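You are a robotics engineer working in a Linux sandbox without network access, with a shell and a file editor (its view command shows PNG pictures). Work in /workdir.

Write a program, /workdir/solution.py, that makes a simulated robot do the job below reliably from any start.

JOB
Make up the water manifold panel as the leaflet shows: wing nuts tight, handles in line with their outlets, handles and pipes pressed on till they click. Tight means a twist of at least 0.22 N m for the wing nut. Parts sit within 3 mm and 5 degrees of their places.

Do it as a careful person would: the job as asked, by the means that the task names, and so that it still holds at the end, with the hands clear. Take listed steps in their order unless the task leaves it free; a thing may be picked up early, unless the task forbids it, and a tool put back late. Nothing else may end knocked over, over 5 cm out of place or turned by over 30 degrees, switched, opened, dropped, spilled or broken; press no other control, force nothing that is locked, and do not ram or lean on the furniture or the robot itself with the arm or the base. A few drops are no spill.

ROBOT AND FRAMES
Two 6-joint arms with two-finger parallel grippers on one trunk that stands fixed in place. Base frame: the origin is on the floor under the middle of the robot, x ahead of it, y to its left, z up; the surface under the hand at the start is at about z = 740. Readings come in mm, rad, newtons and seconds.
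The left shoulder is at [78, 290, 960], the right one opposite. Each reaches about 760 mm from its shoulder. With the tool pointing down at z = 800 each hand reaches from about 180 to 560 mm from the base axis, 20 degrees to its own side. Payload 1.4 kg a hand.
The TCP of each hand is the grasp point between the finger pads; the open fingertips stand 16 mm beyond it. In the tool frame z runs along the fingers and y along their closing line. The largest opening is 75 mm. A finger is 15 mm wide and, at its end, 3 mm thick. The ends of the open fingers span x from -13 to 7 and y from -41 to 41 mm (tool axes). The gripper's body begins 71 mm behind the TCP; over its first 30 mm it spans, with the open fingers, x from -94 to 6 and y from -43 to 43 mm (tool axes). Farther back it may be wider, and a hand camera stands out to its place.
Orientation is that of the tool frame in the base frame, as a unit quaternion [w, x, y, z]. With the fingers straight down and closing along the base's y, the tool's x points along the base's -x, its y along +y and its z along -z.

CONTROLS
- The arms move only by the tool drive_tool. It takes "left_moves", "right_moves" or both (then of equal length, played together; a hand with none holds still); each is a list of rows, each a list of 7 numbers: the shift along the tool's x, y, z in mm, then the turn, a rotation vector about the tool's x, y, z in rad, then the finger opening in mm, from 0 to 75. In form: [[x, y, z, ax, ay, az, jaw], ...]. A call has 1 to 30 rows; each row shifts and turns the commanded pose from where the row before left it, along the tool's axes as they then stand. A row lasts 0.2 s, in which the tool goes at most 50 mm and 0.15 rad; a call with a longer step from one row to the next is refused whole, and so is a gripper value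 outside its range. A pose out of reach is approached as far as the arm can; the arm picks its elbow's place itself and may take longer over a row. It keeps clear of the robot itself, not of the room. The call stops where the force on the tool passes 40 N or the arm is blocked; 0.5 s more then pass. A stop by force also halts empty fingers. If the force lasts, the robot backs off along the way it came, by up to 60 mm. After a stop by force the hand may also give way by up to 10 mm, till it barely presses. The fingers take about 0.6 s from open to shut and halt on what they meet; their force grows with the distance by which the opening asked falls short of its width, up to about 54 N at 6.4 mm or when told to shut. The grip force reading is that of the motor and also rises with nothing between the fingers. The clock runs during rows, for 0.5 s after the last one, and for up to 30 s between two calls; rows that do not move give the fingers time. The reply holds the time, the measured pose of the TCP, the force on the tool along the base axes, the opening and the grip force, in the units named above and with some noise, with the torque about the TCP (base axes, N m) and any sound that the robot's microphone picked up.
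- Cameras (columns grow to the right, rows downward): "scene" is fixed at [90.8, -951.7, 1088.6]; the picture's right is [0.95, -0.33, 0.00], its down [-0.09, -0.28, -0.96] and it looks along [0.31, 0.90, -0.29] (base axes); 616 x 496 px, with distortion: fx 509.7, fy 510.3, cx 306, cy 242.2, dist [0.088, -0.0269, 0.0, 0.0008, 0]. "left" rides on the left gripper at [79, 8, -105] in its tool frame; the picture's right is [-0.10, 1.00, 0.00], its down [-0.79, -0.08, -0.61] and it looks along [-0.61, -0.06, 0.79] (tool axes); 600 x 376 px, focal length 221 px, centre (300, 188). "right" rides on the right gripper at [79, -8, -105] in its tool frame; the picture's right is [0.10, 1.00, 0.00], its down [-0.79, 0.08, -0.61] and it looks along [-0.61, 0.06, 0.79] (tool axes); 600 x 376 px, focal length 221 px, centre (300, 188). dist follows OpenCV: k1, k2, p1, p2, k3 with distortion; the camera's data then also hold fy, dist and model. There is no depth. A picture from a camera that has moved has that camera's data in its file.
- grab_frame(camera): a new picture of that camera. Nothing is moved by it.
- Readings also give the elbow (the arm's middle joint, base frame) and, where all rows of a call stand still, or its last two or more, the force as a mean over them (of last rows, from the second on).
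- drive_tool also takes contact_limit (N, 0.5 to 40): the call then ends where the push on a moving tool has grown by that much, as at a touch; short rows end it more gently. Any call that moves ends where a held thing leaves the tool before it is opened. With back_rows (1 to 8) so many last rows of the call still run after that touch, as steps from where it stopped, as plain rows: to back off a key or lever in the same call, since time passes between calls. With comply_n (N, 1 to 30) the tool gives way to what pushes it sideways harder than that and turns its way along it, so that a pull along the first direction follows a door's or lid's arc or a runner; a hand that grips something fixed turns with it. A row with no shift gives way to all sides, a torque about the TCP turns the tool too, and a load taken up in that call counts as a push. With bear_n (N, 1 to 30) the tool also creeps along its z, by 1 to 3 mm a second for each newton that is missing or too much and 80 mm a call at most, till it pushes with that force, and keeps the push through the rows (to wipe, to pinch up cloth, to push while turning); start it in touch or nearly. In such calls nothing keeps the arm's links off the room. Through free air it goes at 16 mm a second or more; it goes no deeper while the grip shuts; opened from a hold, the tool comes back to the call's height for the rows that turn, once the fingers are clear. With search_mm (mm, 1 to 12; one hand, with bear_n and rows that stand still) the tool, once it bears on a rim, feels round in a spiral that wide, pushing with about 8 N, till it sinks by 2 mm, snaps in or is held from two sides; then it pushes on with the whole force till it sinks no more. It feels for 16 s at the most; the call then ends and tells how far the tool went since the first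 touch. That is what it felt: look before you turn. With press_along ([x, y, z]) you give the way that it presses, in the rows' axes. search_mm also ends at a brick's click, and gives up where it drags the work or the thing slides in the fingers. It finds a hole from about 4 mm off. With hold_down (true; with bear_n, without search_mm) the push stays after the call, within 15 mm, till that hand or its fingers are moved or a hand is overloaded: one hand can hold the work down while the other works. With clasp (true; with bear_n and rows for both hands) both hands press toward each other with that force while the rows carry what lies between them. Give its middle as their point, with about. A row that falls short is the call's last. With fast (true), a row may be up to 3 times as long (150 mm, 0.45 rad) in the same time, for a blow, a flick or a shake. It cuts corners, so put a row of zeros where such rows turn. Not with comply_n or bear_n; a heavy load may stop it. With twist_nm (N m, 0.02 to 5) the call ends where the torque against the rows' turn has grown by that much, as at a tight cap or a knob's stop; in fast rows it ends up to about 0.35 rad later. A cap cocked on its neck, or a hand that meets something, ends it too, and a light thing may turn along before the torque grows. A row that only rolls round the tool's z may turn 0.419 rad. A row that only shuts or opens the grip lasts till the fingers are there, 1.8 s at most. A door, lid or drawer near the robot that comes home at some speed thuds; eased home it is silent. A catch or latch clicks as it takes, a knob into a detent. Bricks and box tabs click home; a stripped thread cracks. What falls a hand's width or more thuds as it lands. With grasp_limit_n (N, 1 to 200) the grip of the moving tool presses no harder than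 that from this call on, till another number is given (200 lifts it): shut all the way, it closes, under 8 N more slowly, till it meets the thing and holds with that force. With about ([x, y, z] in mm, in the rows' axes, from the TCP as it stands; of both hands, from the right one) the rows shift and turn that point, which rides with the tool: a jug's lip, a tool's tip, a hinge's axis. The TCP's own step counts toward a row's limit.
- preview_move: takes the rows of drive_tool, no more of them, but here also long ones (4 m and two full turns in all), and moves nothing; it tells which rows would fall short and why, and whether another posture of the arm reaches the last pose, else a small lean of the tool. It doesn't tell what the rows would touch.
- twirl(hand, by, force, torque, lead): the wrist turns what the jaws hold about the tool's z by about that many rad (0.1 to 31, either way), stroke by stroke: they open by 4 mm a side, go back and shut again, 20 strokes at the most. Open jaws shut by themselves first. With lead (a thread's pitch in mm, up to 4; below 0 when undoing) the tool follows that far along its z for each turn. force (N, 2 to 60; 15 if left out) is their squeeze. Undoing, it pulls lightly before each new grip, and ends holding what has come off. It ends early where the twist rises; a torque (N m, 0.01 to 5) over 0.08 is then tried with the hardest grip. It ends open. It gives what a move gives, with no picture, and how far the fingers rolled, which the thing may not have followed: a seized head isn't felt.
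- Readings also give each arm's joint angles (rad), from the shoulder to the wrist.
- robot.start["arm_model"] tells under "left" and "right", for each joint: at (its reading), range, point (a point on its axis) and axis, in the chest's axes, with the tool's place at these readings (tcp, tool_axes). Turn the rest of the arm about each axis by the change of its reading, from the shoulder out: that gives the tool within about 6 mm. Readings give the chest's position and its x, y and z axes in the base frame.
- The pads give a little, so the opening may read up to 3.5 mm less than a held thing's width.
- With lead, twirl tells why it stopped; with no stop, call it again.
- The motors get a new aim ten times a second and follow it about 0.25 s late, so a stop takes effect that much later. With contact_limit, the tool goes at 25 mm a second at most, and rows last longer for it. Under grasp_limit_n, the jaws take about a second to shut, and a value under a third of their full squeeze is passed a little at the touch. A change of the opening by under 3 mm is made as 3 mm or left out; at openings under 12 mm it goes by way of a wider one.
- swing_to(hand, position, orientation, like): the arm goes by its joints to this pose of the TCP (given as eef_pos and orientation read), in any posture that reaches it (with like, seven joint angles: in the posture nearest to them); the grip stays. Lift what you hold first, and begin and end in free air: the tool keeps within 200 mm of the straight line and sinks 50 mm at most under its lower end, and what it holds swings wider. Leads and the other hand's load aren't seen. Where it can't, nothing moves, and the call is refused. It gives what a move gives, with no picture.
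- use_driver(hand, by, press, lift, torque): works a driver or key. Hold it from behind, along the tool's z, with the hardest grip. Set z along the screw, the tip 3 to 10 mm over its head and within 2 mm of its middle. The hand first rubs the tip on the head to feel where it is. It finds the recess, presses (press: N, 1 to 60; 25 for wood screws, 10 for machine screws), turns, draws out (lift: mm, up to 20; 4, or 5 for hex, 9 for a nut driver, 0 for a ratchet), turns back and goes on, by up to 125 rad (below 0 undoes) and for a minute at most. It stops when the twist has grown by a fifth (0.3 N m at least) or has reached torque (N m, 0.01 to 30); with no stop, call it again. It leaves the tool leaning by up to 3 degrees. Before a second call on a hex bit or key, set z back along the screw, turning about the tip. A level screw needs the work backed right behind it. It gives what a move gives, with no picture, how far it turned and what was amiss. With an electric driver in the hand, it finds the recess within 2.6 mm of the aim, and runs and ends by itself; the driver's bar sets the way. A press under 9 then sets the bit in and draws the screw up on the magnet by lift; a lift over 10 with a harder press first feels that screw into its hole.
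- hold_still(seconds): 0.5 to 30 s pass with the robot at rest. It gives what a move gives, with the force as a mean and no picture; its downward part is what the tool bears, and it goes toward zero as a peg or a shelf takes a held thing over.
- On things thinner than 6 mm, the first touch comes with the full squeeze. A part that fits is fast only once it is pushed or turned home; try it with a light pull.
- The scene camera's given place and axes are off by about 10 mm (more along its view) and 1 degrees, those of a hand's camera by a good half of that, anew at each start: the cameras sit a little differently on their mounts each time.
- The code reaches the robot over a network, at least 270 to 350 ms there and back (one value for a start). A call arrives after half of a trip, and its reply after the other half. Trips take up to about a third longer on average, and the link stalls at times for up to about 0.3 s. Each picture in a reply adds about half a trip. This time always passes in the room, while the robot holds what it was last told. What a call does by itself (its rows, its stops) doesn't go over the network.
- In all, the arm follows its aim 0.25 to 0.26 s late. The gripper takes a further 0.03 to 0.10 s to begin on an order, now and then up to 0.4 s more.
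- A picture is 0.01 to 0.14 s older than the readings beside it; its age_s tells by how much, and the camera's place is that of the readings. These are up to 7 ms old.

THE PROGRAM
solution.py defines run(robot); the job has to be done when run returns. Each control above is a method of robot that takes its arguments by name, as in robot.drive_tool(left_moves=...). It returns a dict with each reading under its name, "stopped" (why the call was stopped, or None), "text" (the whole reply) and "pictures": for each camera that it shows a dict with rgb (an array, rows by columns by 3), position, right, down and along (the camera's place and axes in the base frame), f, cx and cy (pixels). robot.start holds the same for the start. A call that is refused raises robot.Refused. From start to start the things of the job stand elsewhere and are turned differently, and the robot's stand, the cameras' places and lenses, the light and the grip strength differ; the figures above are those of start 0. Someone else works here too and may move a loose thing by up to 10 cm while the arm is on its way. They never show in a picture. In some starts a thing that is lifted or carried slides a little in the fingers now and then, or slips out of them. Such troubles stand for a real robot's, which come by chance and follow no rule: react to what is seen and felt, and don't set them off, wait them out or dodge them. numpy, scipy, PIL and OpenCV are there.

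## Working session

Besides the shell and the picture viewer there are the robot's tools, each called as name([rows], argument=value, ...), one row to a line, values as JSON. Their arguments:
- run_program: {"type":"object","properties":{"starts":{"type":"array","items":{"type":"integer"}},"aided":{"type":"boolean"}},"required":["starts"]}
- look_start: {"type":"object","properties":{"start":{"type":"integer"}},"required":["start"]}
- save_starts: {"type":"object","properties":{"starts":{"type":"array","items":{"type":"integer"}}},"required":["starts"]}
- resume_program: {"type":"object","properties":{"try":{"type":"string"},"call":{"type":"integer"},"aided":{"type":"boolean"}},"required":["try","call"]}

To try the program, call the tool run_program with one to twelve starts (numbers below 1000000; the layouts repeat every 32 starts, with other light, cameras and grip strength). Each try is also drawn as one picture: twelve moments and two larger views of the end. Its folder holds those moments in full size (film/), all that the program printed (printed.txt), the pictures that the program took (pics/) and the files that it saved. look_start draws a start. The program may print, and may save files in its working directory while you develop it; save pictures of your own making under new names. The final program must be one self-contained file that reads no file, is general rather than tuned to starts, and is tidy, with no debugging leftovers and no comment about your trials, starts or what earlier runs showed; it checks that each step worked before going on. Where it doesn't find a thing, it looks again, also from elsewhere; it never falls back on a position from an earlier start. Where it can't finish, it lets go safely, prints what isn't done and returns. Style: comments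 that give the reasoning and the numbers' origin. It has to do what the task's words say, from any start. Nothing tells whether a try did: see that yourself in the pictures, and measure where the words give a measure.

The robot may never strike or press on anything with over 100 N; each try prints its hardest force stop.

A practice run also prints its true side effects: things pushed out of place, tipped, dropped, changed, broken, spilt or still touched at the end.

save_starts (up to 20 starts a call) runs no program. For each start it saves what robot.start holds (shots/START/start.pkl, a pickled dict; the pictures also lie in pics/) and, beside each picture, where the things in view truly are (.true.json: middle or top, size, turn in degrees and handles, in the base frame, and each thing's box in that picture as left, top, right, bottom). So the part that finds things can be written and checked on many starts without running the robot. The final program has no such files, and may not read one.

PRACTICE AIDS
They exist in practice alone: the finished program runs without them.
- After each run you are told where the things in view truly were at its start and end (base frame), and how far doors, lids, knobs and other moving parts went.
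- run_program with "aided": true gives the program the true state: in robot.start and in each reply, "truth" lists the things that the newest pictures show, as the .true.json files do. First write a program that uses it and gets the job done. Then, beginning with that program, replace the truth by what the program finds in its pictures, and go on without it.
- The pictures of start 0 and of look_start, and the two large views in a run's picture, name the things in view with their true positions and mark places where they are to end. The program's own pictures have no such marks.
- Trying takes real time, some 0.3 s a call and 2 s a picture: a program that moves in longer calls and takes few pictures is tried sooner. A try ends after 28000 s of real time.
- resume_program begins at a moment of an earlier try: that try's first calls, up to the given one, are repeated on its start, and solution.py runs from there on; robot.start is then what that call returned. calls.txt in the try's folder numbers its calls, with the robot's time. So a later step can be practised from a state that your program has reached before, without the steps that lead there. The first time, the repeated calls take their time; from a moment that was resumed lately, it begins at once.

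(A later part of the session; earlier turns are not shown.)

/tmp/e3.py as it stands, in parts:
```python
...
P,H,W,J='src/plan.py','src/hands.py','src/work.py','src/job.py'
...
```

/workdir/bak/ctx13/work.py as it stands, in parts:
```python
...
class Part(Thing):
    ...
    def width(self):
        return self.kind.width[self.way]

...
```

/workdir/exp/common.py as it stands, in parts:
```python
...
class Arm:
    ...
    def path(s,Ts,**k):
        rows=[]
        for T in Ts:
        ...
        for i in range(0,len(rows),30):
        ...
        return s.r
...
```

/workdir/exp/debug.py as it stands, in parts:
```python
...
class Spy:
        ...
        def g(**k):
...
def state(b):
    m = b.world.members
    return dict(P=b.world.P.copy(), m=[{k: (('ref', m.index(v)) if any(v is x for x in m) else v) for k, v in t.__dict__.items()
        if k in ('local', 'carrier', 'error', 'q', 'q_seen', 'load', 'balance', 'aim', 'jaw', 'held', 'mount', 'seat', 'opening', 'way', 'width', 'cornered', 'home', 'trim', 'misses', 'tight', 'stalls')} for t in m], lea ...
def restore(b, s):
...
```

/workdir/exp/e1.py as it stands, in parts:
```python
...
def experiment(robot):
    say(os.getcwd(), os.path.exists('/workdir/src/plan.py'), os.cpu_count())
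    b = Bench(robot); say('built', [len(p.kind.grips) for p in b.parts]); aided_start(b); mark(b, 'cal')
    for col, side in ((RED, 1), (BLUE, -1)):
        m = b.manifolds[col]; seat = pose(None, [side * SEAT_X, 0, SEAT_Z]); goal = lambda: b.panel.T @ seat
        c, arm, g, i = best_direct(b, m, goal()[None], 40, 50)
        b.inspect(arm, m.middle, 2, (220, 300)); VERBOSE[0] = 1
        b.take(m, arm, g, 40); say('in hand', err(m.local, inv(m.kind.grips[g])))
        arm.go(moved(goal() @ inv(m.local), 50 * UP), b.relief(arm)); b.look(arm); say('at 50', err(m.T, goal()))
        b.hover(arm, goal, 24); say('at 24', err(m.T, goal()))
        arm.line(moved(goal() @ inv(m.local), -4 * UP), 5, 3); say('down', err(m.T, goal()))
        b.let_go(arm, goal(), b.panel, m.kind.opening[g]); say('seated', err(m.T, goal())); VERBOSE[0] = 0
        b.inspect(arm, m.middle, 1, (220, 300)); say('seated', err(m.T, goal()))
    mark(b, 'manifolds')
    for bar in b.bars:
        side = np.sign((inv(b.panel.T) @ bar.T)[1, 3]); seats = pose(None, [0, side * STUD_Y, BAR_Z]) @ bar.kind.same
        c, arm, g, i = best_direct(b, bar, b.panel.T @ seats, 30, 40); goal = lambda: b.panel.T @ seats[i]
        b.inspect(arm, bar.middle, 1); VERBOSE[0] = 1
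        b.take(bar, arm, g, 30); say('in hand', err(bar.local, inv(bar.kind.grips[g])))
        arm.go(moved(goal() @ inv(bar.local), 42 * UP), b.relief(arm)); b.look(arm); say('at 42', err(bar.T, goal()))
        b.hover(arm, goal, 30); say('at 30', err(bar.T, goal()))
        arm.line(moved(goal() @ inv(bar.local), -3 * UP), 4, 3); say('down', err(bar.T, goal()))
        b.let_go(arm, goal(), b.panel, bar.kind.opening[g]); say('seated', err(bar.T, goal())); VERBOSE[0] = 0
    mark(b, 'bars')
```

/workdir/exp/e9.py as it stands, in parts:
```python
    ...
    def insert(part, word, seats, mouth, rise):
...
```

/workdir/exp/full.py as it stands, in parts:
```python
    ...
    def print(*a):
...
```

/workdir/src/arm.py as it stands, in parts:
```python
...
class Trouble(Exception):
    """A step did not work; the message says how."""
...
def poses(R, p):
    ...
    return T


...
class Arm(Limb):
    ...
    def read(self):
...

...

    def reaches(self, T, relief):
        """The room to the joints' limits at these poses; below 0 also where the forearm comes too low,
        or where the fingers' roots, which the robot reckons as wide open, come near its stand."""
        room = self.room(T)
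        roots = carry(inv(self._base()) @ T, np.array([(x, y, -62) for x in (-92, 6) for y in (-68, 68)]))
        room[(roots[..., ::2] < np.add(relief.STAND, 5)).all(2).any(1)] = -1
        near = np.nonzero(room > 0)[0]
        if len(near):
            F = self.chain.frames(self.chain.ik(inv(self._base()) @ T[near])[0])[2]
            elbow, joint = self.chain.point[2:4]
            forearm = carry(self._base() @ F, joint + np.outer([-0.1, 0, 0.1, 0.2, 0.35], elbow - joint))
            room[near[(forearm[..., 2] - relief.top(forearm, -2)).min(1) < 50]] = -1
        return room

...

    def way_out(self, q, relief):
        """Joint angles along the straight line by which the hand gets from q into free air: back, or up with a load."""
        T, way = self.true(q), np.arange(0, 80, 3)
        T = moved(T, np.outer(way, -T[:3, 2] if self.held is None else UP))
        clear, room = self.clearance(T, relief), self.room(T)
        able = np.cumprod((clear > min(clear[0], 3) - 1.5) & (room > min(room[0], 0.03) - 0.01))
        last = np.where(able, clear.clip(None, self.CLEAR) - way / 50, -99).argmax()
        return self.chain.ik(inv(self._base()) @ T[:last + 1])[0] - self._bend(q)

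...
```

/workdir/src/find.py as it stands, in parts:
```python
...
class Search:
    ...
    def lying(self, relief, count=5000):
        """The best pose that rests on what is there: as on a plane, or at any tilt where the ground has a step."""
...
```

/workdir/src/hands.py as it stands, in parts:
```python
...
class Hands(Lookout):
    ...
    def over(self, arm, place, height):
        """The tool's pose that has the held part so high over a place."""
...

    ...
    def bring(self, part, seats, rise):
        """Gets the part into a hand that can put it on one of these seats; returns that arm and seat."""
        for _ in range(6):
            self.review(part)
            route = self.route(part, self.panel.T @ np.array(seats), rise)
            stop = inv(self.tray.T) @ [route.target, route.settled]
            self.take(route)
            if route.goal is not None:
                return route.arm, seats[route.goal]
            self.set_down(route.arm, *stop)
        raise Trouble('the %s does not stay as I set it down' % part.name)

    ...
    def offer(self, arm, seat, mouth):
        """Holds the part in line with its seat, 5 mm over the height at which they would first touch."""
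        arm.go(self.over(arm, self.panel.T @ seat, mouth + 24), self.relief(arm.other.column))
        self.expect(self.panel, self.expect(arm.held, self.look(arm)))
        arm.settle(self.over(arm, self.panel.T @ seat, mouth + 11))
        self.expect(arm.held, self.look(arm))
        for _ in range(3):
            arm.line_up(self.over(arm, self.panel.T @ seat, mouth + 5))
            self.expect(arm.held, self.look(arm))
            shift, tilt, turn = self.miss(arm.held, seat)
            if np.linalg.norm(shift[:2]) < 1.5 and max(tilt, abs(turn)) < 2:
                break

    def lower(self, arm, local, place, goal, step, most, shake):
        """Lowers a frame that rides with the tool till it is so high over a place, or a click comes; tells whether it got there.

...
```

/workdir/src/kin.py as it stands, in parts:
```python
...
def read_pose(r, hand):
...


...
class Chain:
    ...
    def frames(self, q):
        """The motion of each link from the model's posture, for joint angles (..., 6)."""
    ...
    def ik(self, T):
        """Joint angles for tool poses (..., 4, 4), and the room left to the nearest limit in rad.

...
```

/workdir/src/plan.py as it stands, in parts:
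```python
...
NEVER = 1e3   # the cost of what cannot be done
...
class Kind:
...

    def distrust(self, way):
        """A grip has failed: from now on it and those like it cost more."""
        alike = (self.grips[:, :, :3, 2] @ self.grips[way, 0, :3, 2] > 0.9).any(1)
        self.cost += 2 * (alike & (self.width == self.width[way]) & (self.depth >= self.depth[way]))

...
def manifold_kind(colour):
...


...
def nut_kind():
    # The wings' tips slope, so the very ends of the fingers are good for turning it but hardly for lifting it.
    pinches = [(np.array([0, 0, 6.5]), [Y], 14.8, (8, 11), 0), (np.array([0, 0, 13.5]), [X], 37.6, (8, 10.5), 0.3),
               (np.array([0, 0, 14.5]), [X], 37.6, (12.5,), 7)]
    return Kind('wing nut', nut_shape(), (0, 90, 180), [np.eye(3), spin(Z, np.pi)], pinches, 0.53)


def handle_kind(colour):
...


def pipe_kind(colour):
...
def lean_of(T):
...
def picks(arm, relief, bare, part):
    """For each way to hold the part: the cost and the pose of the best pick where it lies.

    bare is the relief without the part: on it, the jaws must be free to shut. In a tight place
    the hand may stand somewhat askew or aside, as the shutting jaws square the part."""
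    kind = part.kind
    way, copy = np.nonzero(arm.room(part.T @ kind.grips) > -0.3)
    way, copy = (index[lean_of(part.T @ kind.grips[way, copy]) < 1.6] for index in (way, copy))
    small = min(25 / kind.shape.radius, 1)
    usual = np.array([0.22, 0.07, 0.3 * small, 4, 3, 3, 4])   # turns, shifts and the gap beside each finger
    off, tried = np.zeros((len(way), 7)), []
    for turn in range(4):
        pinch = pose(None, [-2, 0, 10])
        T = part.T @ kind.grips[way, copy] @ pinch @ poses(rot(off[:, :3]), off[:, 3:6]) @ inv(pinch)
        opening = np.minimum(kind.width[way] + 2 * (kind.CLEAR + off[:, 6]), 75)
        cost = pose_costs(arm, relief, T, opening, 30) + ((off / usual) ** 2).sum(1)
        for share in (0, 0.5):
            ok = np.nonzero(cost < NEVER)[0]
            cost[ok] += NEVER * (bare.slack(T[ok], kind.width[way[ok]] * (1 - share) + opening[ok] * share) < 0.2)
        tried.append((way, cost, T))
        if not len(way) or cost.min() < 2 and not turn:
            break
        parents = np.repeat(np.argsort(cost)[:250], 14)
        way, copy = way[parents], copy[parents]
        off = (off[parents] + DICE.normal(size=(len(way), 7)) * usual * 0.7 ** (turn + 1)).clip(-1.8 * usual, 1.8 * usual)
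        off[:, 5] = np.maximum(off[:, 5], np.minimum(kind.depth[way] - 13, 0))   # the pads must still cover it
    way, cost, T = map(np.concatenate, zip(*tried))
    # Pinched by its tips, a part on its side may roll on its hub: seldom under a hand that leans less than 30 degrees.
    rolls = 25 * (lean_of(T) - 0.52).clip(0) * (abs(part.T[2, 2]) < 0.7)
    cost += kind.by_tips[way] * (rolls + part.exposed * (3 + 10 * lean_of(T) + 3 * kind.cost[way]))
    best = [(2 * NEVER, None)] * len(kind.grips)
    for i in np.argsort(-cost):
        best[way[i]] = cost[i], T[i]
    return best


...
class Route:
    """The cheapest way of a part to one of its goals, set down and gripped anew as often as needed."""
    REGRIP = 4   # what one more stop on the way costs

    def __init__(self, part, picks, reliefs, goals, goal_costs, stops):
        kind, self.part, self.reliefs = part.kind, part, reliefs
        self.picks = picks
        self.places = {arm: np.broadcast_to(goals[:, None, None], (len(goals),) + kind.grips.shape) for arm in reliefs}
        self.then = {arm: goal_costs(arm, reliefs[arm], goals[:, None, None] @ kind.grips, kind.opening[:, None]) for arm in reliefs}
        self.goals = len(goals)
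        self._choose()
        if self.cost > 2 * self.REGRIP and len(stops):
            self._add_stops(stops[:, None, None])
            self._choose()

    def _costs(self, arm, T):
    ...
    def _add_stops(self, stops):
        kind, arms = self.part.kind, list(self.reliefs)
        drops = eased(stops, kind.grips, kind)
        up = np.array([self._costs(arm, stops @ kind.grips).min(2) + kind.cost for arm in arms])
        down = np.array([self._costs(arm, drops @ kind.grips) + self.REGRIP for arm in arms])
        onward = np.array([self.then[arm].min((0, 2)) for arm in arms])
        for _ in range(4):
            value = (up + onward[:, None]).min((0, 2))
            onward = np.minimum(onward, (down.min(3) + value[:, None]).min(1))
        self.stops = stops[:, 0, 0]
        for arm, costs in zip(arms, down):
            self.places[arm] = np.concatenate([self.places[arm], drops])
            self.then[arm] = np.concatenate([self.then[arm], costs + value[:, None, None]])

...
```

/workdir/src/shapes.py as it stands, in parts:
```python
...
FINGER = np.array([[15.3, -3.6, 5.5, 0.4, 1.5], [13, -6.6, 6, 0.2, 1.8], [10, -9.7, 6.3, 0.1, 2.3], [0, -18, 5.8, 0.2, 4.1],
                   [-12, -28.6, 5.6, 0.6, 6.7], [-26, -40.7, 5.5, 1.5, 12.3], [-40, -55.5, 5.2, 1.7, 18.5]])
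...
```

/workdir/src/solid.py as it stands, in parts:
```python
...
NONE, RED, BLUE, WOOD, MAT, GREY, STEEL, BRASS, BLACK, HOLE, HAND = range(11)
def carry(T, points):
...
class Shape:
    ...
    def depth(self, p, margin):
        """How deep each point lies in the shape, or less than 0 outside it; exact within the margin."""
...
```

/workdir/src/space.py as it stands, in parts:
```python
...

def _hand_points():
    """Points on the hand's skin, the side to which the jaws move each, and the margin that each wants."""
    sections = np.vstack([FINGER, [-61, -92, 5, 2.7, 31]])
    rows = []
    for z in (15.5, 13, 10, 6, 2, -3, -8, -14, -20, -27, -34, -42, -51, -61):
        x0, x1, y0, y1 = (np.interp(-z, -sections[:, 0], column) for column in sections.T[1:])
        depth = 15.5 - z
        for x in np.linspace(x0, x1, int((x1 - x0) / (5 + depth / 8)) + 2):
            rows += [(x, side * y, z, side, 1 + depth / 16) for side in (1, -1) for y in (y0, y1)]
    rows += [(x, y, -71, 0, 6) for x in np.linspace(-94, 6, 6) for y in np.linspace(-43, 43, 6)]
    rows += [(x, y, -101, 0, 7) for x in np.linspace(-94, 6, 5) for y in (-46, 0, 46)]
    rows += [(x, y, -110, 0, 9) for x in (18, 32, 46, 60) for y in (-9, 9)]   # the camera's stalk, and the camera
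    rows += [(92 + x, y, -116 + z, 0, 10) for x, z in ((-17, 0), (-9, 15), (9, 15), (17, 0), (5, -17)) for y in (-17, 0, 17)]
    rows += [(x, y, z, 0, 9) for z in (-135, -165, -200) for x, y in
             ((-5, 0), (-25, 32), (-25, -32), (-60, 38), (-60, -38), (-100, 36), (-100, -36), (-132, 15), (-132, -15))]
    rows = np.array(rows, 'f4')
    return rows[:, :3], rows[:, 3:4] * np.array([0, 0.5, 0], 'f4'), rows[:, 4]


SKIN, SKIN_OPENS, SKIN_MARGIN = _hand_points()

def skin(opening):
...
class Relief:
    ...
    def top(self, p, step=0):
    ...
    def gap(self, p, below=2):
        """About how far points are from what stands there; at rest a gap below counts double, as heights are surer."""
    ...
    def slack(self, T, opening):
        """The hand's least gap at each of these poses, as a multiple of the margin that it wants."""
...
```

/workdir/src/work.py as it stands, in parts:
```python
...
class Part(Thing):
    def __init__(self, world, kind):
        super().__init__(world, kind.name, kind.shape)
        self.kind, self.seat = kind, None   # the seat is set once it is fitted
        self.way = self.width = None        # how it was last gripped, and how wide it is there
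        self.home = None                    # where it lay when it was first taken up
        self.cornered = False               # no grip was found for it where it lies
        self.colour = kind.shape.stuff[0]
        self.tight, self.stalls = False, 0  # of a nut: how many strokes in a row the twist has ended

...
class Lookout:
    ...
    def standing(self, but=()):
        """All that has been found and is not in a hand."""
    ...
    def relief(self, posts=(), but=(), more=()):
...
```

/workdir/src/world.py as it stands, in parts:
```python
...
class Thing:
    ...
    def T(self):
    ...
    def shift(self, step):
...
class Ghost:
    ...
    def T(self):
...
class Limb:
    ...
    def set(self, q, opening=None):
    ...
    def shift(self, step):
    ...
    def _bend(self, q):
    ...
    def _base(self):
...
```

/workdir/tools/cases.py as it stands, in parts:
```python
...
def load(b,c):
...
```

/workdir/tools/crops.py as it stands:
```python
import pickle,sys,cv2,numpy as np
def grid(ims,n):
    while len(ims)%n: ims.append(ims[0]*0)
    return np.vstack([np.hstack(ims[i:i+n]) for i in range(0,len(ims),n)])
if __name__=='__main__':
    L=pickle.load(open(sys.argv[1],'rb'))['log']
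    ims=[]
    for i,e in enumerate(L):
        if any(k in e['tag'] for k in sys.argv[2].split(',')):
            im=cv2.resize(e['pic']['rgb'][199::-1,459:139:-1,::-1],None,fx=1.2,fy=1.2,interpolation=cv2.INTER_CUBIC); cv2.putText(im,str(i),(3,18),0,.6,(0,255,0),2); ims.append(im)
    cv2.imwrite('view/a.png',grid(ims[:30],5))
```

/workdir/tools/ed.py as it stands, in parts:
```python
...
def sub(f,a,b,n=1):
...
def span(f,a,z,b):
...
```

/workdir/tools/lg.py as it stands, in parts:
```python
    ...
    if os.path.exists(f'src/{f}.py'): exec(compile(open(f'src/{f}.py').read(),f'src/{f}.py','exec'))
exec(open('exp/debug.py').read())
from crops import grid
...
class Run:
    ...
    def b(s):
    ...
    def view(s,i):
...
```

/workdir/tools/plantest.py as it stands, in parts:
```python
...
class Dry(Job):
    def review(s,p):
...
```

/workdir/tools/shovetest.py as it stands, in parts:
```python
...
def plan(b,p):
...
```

```bash
cd /workdir; export OMP_NUM_THREADS=1; cat > /tmp/c.py <<'E'
exec(open('/workdir/tools/lg.py').read().split("if __name__")[0])
r=Run('028_start6'); v=r.view(85); b=r.b; arm=b.arms[1]
calls={c[0]:c[3] for c in r.L['calls']}
for n in 300,303,343:
    arm.set(arm.chain.ik(read_pose(calls[n],'right'))[0]); T=arm.T
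    rel=b.relief(); P=carry(T,skin(36.5)); g=rel.gap(P); k=np.argsort(g/SKIN_MARGIN)[:4]
    print(n,'TCP',carry(inv(b.panel.T),T[None,:3,3])[0].round(),'lean',np.degrees(lean_of(T)).round(),'axes z',T[2,:3])
    for i in k: print('   ',skin(36.5)[i].round(),g[i],SKIN_MARGIN[i],carry(inv(b.panel.T),P[i:i+1])[0].round())
    # things near the hand, in tool axes
    for t in b.standing():
        if t.rough: continue
        p=carry(inv(T)@t.T,t.shape.edges[:,0]); m=(p[:,2]<-40)&(p[:,2]>-220)&(p[:,0]>-112)&(abs(p[:,1])<70)&(p[:,0]<20)
        if m.any(): q=p[m][np.argsort(-p[m][:,0])[:3]]; print('  near',t.name,q.round().tolist(),carry(inv(b.panel.T)@T,q[:1]).round())
v=r.view(78); arm.set(arm.chain.ik(read_pose(calls[270],'right'))[0]); F=arm.chain.frames(arm.q+arm._bend(arm.q))
print([carry(arm._base()@F[j],arm.chain.point[j:j+1])[0].round() for j in range(6)],arm.T[:3,3], arm.reaches(arm.T[None],b.relief()))
for n in 264,266,267,268,269,270,272,273: print(n,calls[n].get('right_joint angles'),calls[n].get('right_elbow'),calls[n].get('right_force'))
E
python3 /tmp/c.py; ls runs/028_start6/film | head -20
```

```text
300 TCP [ 3. 84. 88.] lean 57.0 axes z [ 0.82 -0.17 -0.55]
    [-92.  49. -61.] -2.962960231434863 5.78125 [66. -6. 38.]
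    [-78.  49. -61.] -2.9041714495901942 5.78125 [67.  2. 49.]
    [-132.   15. -135.] 1.434982797739849 9.0 [ 54. -95.  52.]
    [-132.  -15. -135.] 7.5 9.0 [  25. -101.   57.]
  near hot manifold [[-76.0, 51.0, -61.0], [-76.0, 49.0, -61.0], [-77.0, 50.0, -60.0]] [[68.  4. 51.]]
  near cold manifold [[-96.0, -46.0, -42.0], [-97.0, -41.0, -43.0], [-97.0, -50.0, -41.0]] [[-30. -15.  41.]]
  near wing nut [[-107.0, -54.0, -123.0], [-107.0, -53.0, -123.0], [-107.0, -55.0, -123.0]] [[-16. -86.  77.]]
303 TCP [ 3. 82. 83.] lean 55.0 axes z [ 0.8  -0.17 -0.57]
    [-78.  49. -61.] -6.930472856298138 5.78125 [67. -0. 47.]
    [-92.  49. -61.] -6.54126739041817 5.78125 [67. -9. 36.]
    [-132.   15. -135.] 2.552095433331715 9.0 [ 55. -97.  52.]
    [-92.  21. -61.] 3.955168875895197 5.78125 [ 40. -15.  41.]
  near hot manifold [[-73.0, 51.0, -60.0], [-73.0, 49.0, -60.0], [-73.0, 50.0, -59.0]] [[68.  4. 51.]]
  near cold manifold [[-92.0, -46.0, -41.0], [-93.0, -42.0, -42.0], [-95.0, -37.0, -42.0]] [[-30. -15.  41.]]
  near wing nut [[-106.0, -54.0, -121.0], [-106.0, -53.0, -122.0], [-106.0, -55.0, -121.0]] [[-16. -86.  77.]]
343 TCP [ 3. 86. 89.] lean 57.0 axes z [ 0.83 -0.16 -0.54]
    [-92.  49. -61.] -25.49189561734761 5.78125 [67. -3. 38.]
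    [-78.  49. -61.] 0.5 5.78125 [67.  4. 50.]
    [-132.   15. -135.] 1.5 9.0 [ 54. -93.  50.]
    [-132.  -15. -135.] 4.5 9.0 [ 26. -99.  55.]
  near hot manifold [[-77.0, 50.0, -63.0], [-77.0, 49.0, -62.0], [-78.0, 50.0, -62.0]] [[68.  4. 51.]]
  near cold manifold [[-94.0, -46.0, -41.0], [-94.0, -41.0, -42.0], [-96.0, -37.0, -42.0]] [[-30. -10.  41.]]
  near wing nut [[-106.0, -55.0, -125.0], [-107.0, -53.0, -126.0], [-107.0, -56.0, -125.0]] [[-16. -86.  77.]]
[array([  62., -304.,  915.]), array([  80., -310.,  956.]), array([ 238., -367., 1160.]), array([ 361., -412.,  945.]), array([ 374., -416.,  862.]), array([ 346., -371.,  864.])] [ 376.65 -236.01  864.97] [0.34]
264 None None None
266 [-0.232, 0.679, 0.0, 2.251, 0.241, 0.36, 1.47] [241.0, -343.1, 1164.9] [-1.4, -0.7, 3.3]
267 [-0.234, 0.681, 0.0, 2.251, 0.241, 0.36, 1.468] [241.0, -343.1, 1164.9] [-1.3, 1.3, 2.9]
268 None None None
269 [-0.232, 0.681, 0.0, 2.253, 0.239, 0.36, 1.47] [241.0, -343.1, 1164.9] [-0.3, -0.9, 1.4]
270 [-0.333, 0.7, 0.0, 2.138, 0.604, 0.374, 1.148] [240.0, -362.1, 1162.0] [2.6, 7.5, 4.6]
272 [-0.333, 0.698, 0.0, 2.138, 0.597, 0.374, 1.15] [238.9, -362.1, 1162.0] [0.4, -0.6, -0.4]
273 [-0.525, -0.033, 0.0, 2.714, -0.122, 1.892, 0.438] [70.0, -306.0, 1224.1] [0.9, 0.7, 2.7]
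00_0s.png
01_59s.png
02_142s.png
03_268s.png
04_521s.png
05_810s.png
06_1118s.png
07_1378s.png
08_1885s.png
09_2321s.png
10_3007s.png
11_3176s.png
```

```bash
cd /workdir; export OMP_NUM_THREADS=1; python3 - <<'E'
import cv2,glob,numpy as np
fs=sorted(glob.glob('runs/028_start6/film/*.png'))
ims=[cv2.imread(f) for f in fs[3:9]]; print(ims[0].shape)
cv2.imwrite('view/a.png',np.vstack([np.hstack(ims[:3]),np.hstack(ims[3:])]))
E
python3 - <<'E'
import pickle,numpy as np
s=pickle.load(open('/workdir/shots/0/start.pkl','rb')); m=s['arm_model']['right']
for k,v in m.items(): print(k,np.round(v,2).tolist())
E
```

```text
(400, 640, 3)
at [-0.59, 0.08, 0.0, 1.69, 1.38, 1.58, -0.58]
range [[-2.58, 3.02], [-1.54, 2.06], [0.0, 0.0], [0.03, 3.05], [-1.54, 1.54], [0.03, 3.11], [-2.06, 2.06]]
point [[60.0, -300.0, -40.9], [76.7, -311.1, 0.0], [76.7, -311.1, 0.0], [94.3, -322.8, 263.1], [304.1, -462.4, 273.3], [336.6, -484.1, 199.0], [303.4, -462.3, 164.0]]
axis [[0.0, 0.0, 1.0], [0.55, 0.83, 0.0], [0.0, 0.0, 0.0], [0.55, 0.83, 0.0], [0.55, 0.83, 0.0], [-0.83, 0.55, 0.01], [-0.01, -0.0, -1.0]]Traceback (most recent call last):
  File "<stdin>", line 3, in <module>
    return _wrapfunc(a, 'round', decimals=decimals, out=out)
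    return _wrapit(obj, method, *args, **kwds)
    result = getattr(arr, method)(*args, **kwds)
numpy._core._exceptions._UFuncOutputCastingError: Cannot cast ufunc 'multiply' output from dtype('float64') to dtype('bool') with casting rule 'same_kind'
```

View /workdir/view/a.png

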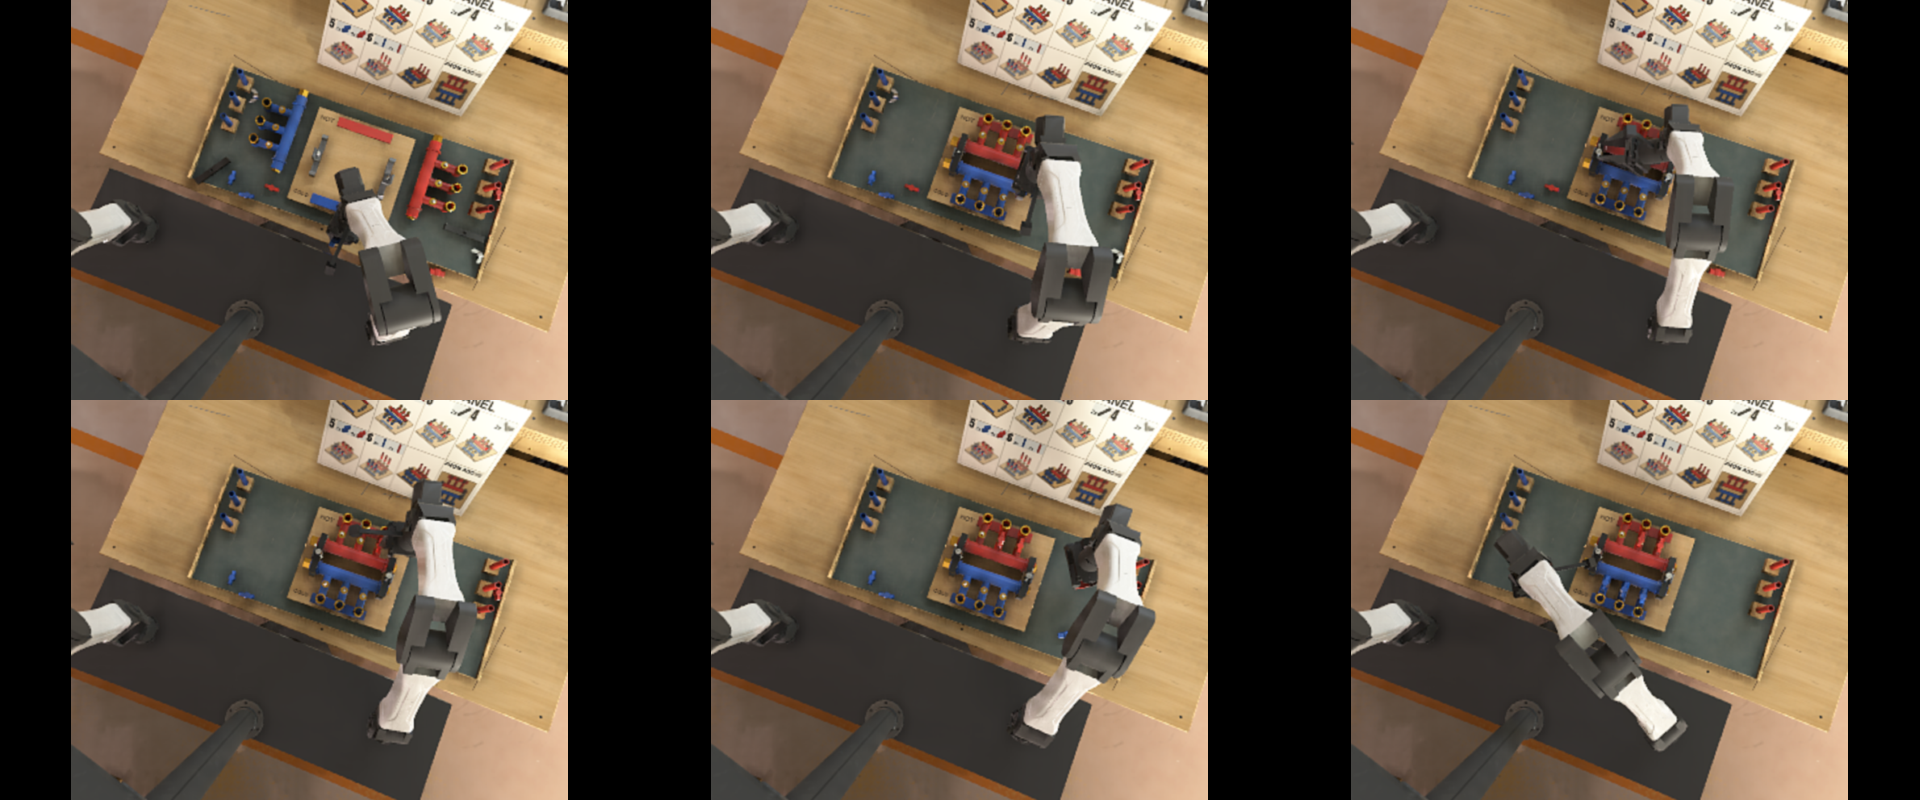

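```bash
cd /workdir; export OMP_NUM_THREADS=1; python3 - <<'E'
import sys; sys.path.insert(0,'/workdir/tools')
from ed import *
span('src/space.py','def _hand_points','SKIN, SKIN_OPENS','''def _hand_points():
    """Points on the hand's skin, the side to which the jaws move each, and the margin that each wants."""
    sections = np.vstack([FINGER, [-61, -92, 5, 2.7, 31]])
    rows = []
    for z in (15.5, 13, 10, 6, 2, -3, -8, -14, -20, -27, -34, -40, -47, -54, -61):
        x0, x1, y0, y1 = (np.interp(-z, -sections[:, 0], column) for column in sections.T[1:])
        outline = [(x, y) for x in np.linspace(x0, x1, int((x1 - x0) / (7 - z / 8)) + 2) for y in (y0, y1)]
        outline += [(x0, y) for y in np.linspace(y0, y1, int((y1 - y0) / 12) + 2)[1:-1]]   # no valve stem may slip between
        rows += [(x, side * y, z, side) for x, y in outline for side in (1, -1)]
    rows += [(x, y, -71, 0) for x in np.linspace(-94, 6, 7) for y in np.linspace(-43, 43, 7) if abs(x + 44) > 40 or y % 43 == 0]
    rows += [(x, y, z, 0) for z in (-86, -101) for x in np.linspace(-94, 6, 6) for y in np.linspace(-46, 46, 6) if max(abs(x + 44), abs(y)) > 45]
    rows += [(x, y, -110, 0) for x in (18, 32, 46, 60) for y in (-9, 9)]   # the camera's stalk, and the camera
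    rows += [(92 + x, y, -116 + z, 0) for x, z in ((-17, 0), (-9, 15), (9, 15), (17, 0), (5, -17)) for y in (-17, 0, 17)]
    rows += [(38 * np.cos(a) - 44, 38 * np.sin(a), z, 0) for z in (-120, -145, -170, -198) for a in np.arange(10) * np.pi / 5]   # its motor
    rows = np.array(rows, 'f4')
    # The hand is placed by its tips to about a millimetre, and turned to about three degrees.
    return rows[:, :3], rows[:, 3:] * np.array([0, 0.5, 0], 'f4'), (1 + np.hypot(rows[:, 0] - 1, rows[:, 2] - 15.5) / 17).clip(0, 10)


''')
span('src/arm.py','    def reaches(self, T, relief)','    def way_out','''    def headroom(self, T, relief):
        """How far the forearm and the wrist's motor, 58 mm across, stay beyond 12 mm over all that is there."""
        F = [self._base() @ F for F in self.chain.frames(self.chain.ik(inv(self._base()) @ T)[0])[2:4]]
        (elbow, joint, motor), (pitch, swing) = self.chain.point[2:5], self.chain.axis[3:5]
        outward = swing * np.sign(swing @ (motor - joint))
        forearm = carry(F[0], joint + np.outer([-0.1, 0, 0.1, 0.2, 0.35], elbow - joint))
        motor = carry(F[1], motor + np.array([(a, b, c) for a in (0, 32) for b in (-15, 15) for c in (-15, 15)]) @ [outward, pitch, np.cross(pitch, swing)])
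        return np.minimum((forearm[..., 2] - relief.top(forearm, -2)).min(1) - 50, (motor[..., 2] - relief.top(motor, -1)).min(1) - 27)

    def reaches(self, T, relief):
        """The room to the joints' limits at these poses; below 0 also where the arm comes too low,
        or where the fingers' roots, which the robot reckons as wide open, come near its stand."""
        room = self.room(T)
        roots = carry(inv(self._base()) @ T, np.array([(x, y, -62) for x in (-92, 6) for y in (-68, 68)]))
        room[(roots[..., ::2] < np.add(relief.STAND, 5)).all(2).any(1)] = -1
        near = np.nonzero(room > 0)[0]
        room[near[self.headroom(T[near], relief) < 0]] = -1
        return room

    def clearance(self, T, relief):
        """How far the arm and what it holds stay beyond their margins at each of these poses."""
        clear = (relief.gap(carry(T.astype('f4'), skin(max(self.opening, self.jaw))), 1) - SKIN_MARGIN).min(1)
        if self.held is not None:
            clear = np.minimum(clear, relief.gap(carry(T @ self.held.local, self.held.shape.points), 1).min(1) - 2)
        return np.minimum(clear, self.headroom(T, relief) + 5)

''')
# planner
sub('src/plan.py','''    usual = np.array([0.22, 0.07, 0.3 * small, 4, 3, 3, 4])   # turns, shifts and the gap beside each finger
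''','''    # The usual turns, shifts and gap beside each finger. Met askew at its tips, a part would spin out.
    usuals = np.where(kind.by_tips[:, None], [0.06, 0.07, 0.06, 1.5, 3, 1, 4], [0.22, 0.07, 0.3 * small, 4, 3, 3, 4])
''')
sub('src/plan.py',"((off / usual) ** 2).sum(1)","((off / usuals[way]) ** 2).sum(1)")
sub('src/plan.py',"""        way, copy = way[parents], copy[parents]
""","""        way, copy, usual = way[parents], copy[parents], usuals[way[parents]]
""")
span('src/plan.py',"    # Pinched by its tips, a part on its side","    best = [(2 * NEVER","""    cost += kind.risk(way, part.T, T, part.exposed)
""")
sub('src/plan.py','''    def distrust(self, way):''','''    def risk(self, way, lying, T, exposed=False):
        """What it costs more to pinch a part by its tips: near the bench's edge, or where it lies on its side.

        There it may roll on its hub, though seldom under a hand that leans less than 30 degrees."""
        rolls = 25 * (lean_of(T) - 0.52).clip(0) * (abs(lying[..., 2, 2]) < 0.7)
        return self.by_tips[way] * (rolls + exposed * (3 + 10 * lean_of(T) + 3 * self.cost[way]))

    def distrust(self, way):''')
sub('src/plan.py',"""        up = np.array([self._costs(arm, stops @ kind.grips).min(2) + kind.cost for arm in arms])
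        down = np.array([self._costs(arm, drops @ kind.grips) + self.REGRIP for arm in arms])
""","""        risk = kind.risk(np.arange(len(kind.grips))[:, None], stops, stops @ kind.grips)
        up = np.array([(self._costs(arm, stops @ kind.grips) + risk).min(2) + kind.cost for arm in arms])
        down = np.array([self._costs(arm, drops @ kind.grips) + self.toll for arm in arms])
""")
sub('src/plan.py','''    REGRIP = 4   # what one more stop on the way costs

    def __init__(self, part, picks, reliefs, goals, goal_costs, stops):
        kind, self.part, self.reliefs = part.kind, part, reliefs
        self.picks = picks
''','''
    def __init__(self, part, picks, reliefs, goals, goal_costs, stops):
        kind, self.part, self.picks, self.reliefs = part.kind, part, picks, reliefs
        self.toll = 4 + 2 * max(part.stops - 2, 0)   # what a stop costs; it grows, so that no part goes round in circles
''')
sub('src/plan.py',"if self.cost > 2 * self.REGRIP and","if self.cost > 2 * self.toll and")
sub('src/plan.py','''    pinches = [(np.array([0, 0, 6.5]), [Y], 14.8, (8, 11), 0), (np.array([0, 0, 13.5]), [X], 37.6, (8, 10.5), 0.3),
               (np.array([0, 0, 14.5]), [X], 37.6, (12.5,), 7)]''','''    pinches = [(np.array([0, 0, 6.5]), [Y], 14.8, (8, 11), 0), (np.array([0, 0, 13.5]), [X], 37.6, (8, 10.5), 0.3),
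               (np.array([0, 0, 14.5]), [X], 37.6, (12.5,), 7), (np.array([0, 0, 5.5]), [Z, -Z], 11, (13.5,), 0)]''')
sub('src/work.py',"""        self.cornered = False  ""","""        self.stops = 0                      # how often it has been set down since its turn came
        self.cornered = False  """)
sub('src/hands.py',"""        for _ in range(6):
            self.review(part)
""","""        for part.stops in range(7):
            self.review(part)
""")
sub('src/hands.py',"""            if np.linalg.norm(shift[:2]) < 1.5 and max(tilt, abs(turn)) < 2:
                break
""","""            if np.linalg.norm(shift[:2]) < 1.5 and max(tilt, abs(turn)) < 2:
                break
        if self.relief().slack(self.over(arm, self.panel.T @ seat, 3)[None], arm.opening)[0] < -0.2:
            raise Trouble('the %s has turned in the fingers, which leaves them no room' % arm.held.name)
""")
sub('exp/debug.py',"'cornered',","'cornered', 'stops', 'presses',")
E
cat tools/plantest.py; cat > /tmp/c.py <<'E'
exec(open('/workdir/tools/lg.py').read().split("if __name__")[0])
print(len(SKIN))
k=nut_kind(); 
for w,d,g in zip(k.width,k.depth,k.grips):
    if w==11: print(w,d,g[0][:3,2].round(2),g[0][:3,1].round(2),g[0][:3,3].round(1))
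for f in (nut_kind,bar_kind,lambda:handle_kind(RED),lambda:pipe_kind(RED),lambda:manifold_kind(RED)): k=f(); print(k.name,Counter(zip(k.width.tolist(),k.depth.tolist())))
r=Run('028_start6'); v=r.view(78); b=r.b; arm=b.arms[1]
calls={c[0]:c[3] for c in r.L['calls']}
for n in 266,269,270:
    arm.set(arm.chain.ik(read_pose(calls[n],'right'))[0]); print(arm.headroom(arm.T[None],b.relief()),arm.headroom(arm.T[None][:0],b.relief()))
v=r.view(85)
for n in 298,300,303:
    arm.set(arm.chain.ik(read_pose(calls[n],'right'))[0]); print(b.relief().slack(arm.T[None],36.5))
E
python3 /tmp/c.py
```

```text
exec(open("/workdir/tools/lg.py").read().split("if __na"+"me")[0])
def truth_of(n):
    out={}
    for f in sorted(glob.glob(f'shots/{n}/pics/*.true.json')):
        for t in json.load(open(f))['things']: out[(t['name'],tuple(t['centre']))]=t
    return list(out.values())
Zr=lambda a: rot(UP*np.radians(a))
def true_pose(t):
    n,p,y=t['name'],np.array(t['centre']),t['yaw']; col=RED if 'red' in n or 'hot' in n else BLUE
    if 'panel' in n: return 'panel',pose(Zr(y+90),[*p[:2],BOARD_Z])
    if 'manifold' in n: k=1 if col==RED else -1; R=Zr(y+90*k); return n,pose(R,[*(p-R@[36*k,6.3,0])[:2],773])
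    if 'bar' in n: return n,pose(Zr(y+90),[*p[:2],754])
    if 'handle' in n: R=Zr(y+90)@rot([np.radians(t['tilt']),0,0]); return n.replace('valve ',''),pose(R,p-R@[0,0,9])
    if 'nut' in n: R=Zr(y)@rot([np.radians(t['tilt']),0,0]); return n,pose(R,p-R@[0,0,10])
    return n.replace(' stub',''),pose(None,p-[0,0,45])
class Fake:
    Refused=KeyError
    def __init__(s,n): s.start=pickle.load(open(f'shots/{n}/start.pkl','rb'))
def setup(b,n):
    tr=[true_pose(t) for t in truth_of(n)]; left=list(b.parts); c=spread(UP,.01,.01,1,1)
    for p in b.parts: p.local=None; p.carrier=None; p.seat=None; p.tight=False; p.misses=0; p.cornered=False
    rp=sorted([T[:3,3] for m,T in tr if m=='red pipe'],key=lambda p:p[0]); d=rp[-1]-rp[0]; R=rot(UP*np.arctan2(d[1],d[0]))
    b.tray.put(pose(R,rp[0]-R@[5,-346,0]),c); b.leaflet.local[0,3]=211
    for m,T in tr:
        if m=='panel': b.panel.put(T,c)
        elif 'pipe' not in m: p=[p for p in left if p.name==m][0]; left.remove(p); p.put(T,c)
    for s,col in ((1,BLUE),(-1,RED)):
        for p,(x,y) in zip(b.pipes[col],RACK): p.put(b.tray.T@pose(None,[x,s*y,0]),c)
OUT=[]
class Dry(Job):
    def review(s,p):
        if p.local is None: raise Trouble('hidden')
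    def take(s,r):
        OUT.append('%s%.0f%s%d>%d'%(short(r.part)[-3:-2].upper(),r.cost,r.arm.hand[0],np.degrees(lean_of(r.part.T@r.pick)),np.degrees(lean_of(r.target@r.hold)))+('' if r.goal is not None else '~')) if r.cost>LIMIT else 0
        r.part.lay(r.settled,s.panel,.01,.01,1,1); s.moving=r.part
    def set_down(s,*a): pass
    def shove(s,p): OUT.append('(shove)')
    def set_aside(s,p): super().set_aside(p); OUT.append('(aside)')
    def offer(s,arm,seat,m): s.moving.seat=seat; raise StopIteration
    def tighten(s,nut):
        nut.tight=True
        tot=0;n=0
        while tot<13*np.pi and n<8:
            arm,way,grip,turns=s.plan_stroke(nut,n>2); nut.lay(s.on_stud(nut,turns[-1]),s.panel,.01,.01,1,1); tot+=turns[-1]; n+=1
            if n==3: nut.local[2,3]=53
        OUT.append('[%s %.1f w%d l%d]'%(arm.hand[0],tot/n,nut.kind.width[way],np.degrees(lean_of(nut.T@grip))))
if __name__=='__main__':
  b=None; LIMIT=float(sys.argv[2])
  for n in eval(sys.argv[1]):
    if n==14: continue
    if b is None: b=Dry(Fake(n))
    setup(b,n); OUT.clear(); t=time.time()
    b.surveyed=True; bad=[]
    while True:
        step,parts=b.to_do()
        if not parts: break
        p=parts[0]
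        try: step(p)
        except StopIteration: pass
        except Trouble as e:
            if 'hidden' not in str(e): OUT.append('!!!%s %s %s'%(step.__name__,p.name,p.middle.round()))
            p.seat=pose(None,[999,0,0]); p.tight=True
    print(n,b.panel.T[:2,3].round(),'%.0fs'%(time.time()-t),' '.join(OUT),flush=True)
486
11.0 13.5 [0.34 0.94 0.  ] [0. 0. 1.] [ -4.9 -12.6   5.5]
11.0 13.5 [0.17 0.98 0.  ] [0. 0. 1.] [ -2.6 -13.3   5.5]
11.0 13.5 [-0.34 -0.94  0.  ] [0. 0. 1.] [ 4.9 12.6  5.5]
11.0 13.5 [-0.17 -0.98  0.  ] [0. 0. 1.] [ 2.6 13.3  5.5]
11.0 13.5 [ 0.34 -0.94  0.  ] [ 0.  0. -1.] [-4.9 12.6  5.5]
11.0 13.5 [ 0.17 -0.98  0.  ] [ 0.  0. -1.] [-2.6 13.3  5.5]
11.0 13.5 [-0.34  0.94  0.  ] [ 0.  0. -1.] [  4.9 -12.6   5.5]
11.0 13.5 [-0.17  0.98  0.  ] [ 0.  0. -1.] [  2.6 -13.3   5.5]
wing nut Counter({(14.8, 8.0): 36, (14.8, 11.0): 36, (37.6, 8.0): 36, (37.6, 10.5): 36, (37.6, 12.5): 36, (11.0, 13.5): 8})
clamp bar Counter({(16, 11.0): 472, (16, 12.5): 472, (16, 8.0): 456, (12, 8.0): 170, (12, 11.0): 170, (12, 12.5): 170})
red handle Counter({(17, 10): 72, (16, 7): 36, (16, 10): 36, (16, 12): 36, (40, 7): 36, (40, 10): 36, (40, 12): 36})
red pipe Counter({(16, 9): 36, (16, 0): 33})
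hot manifold Counter({(30.4, 8): 204, (20.3, 8): 142})
[62.08] []
[61.56] []
[-33.77] []
[0.31]
[-0.39]
[-0.93]
```

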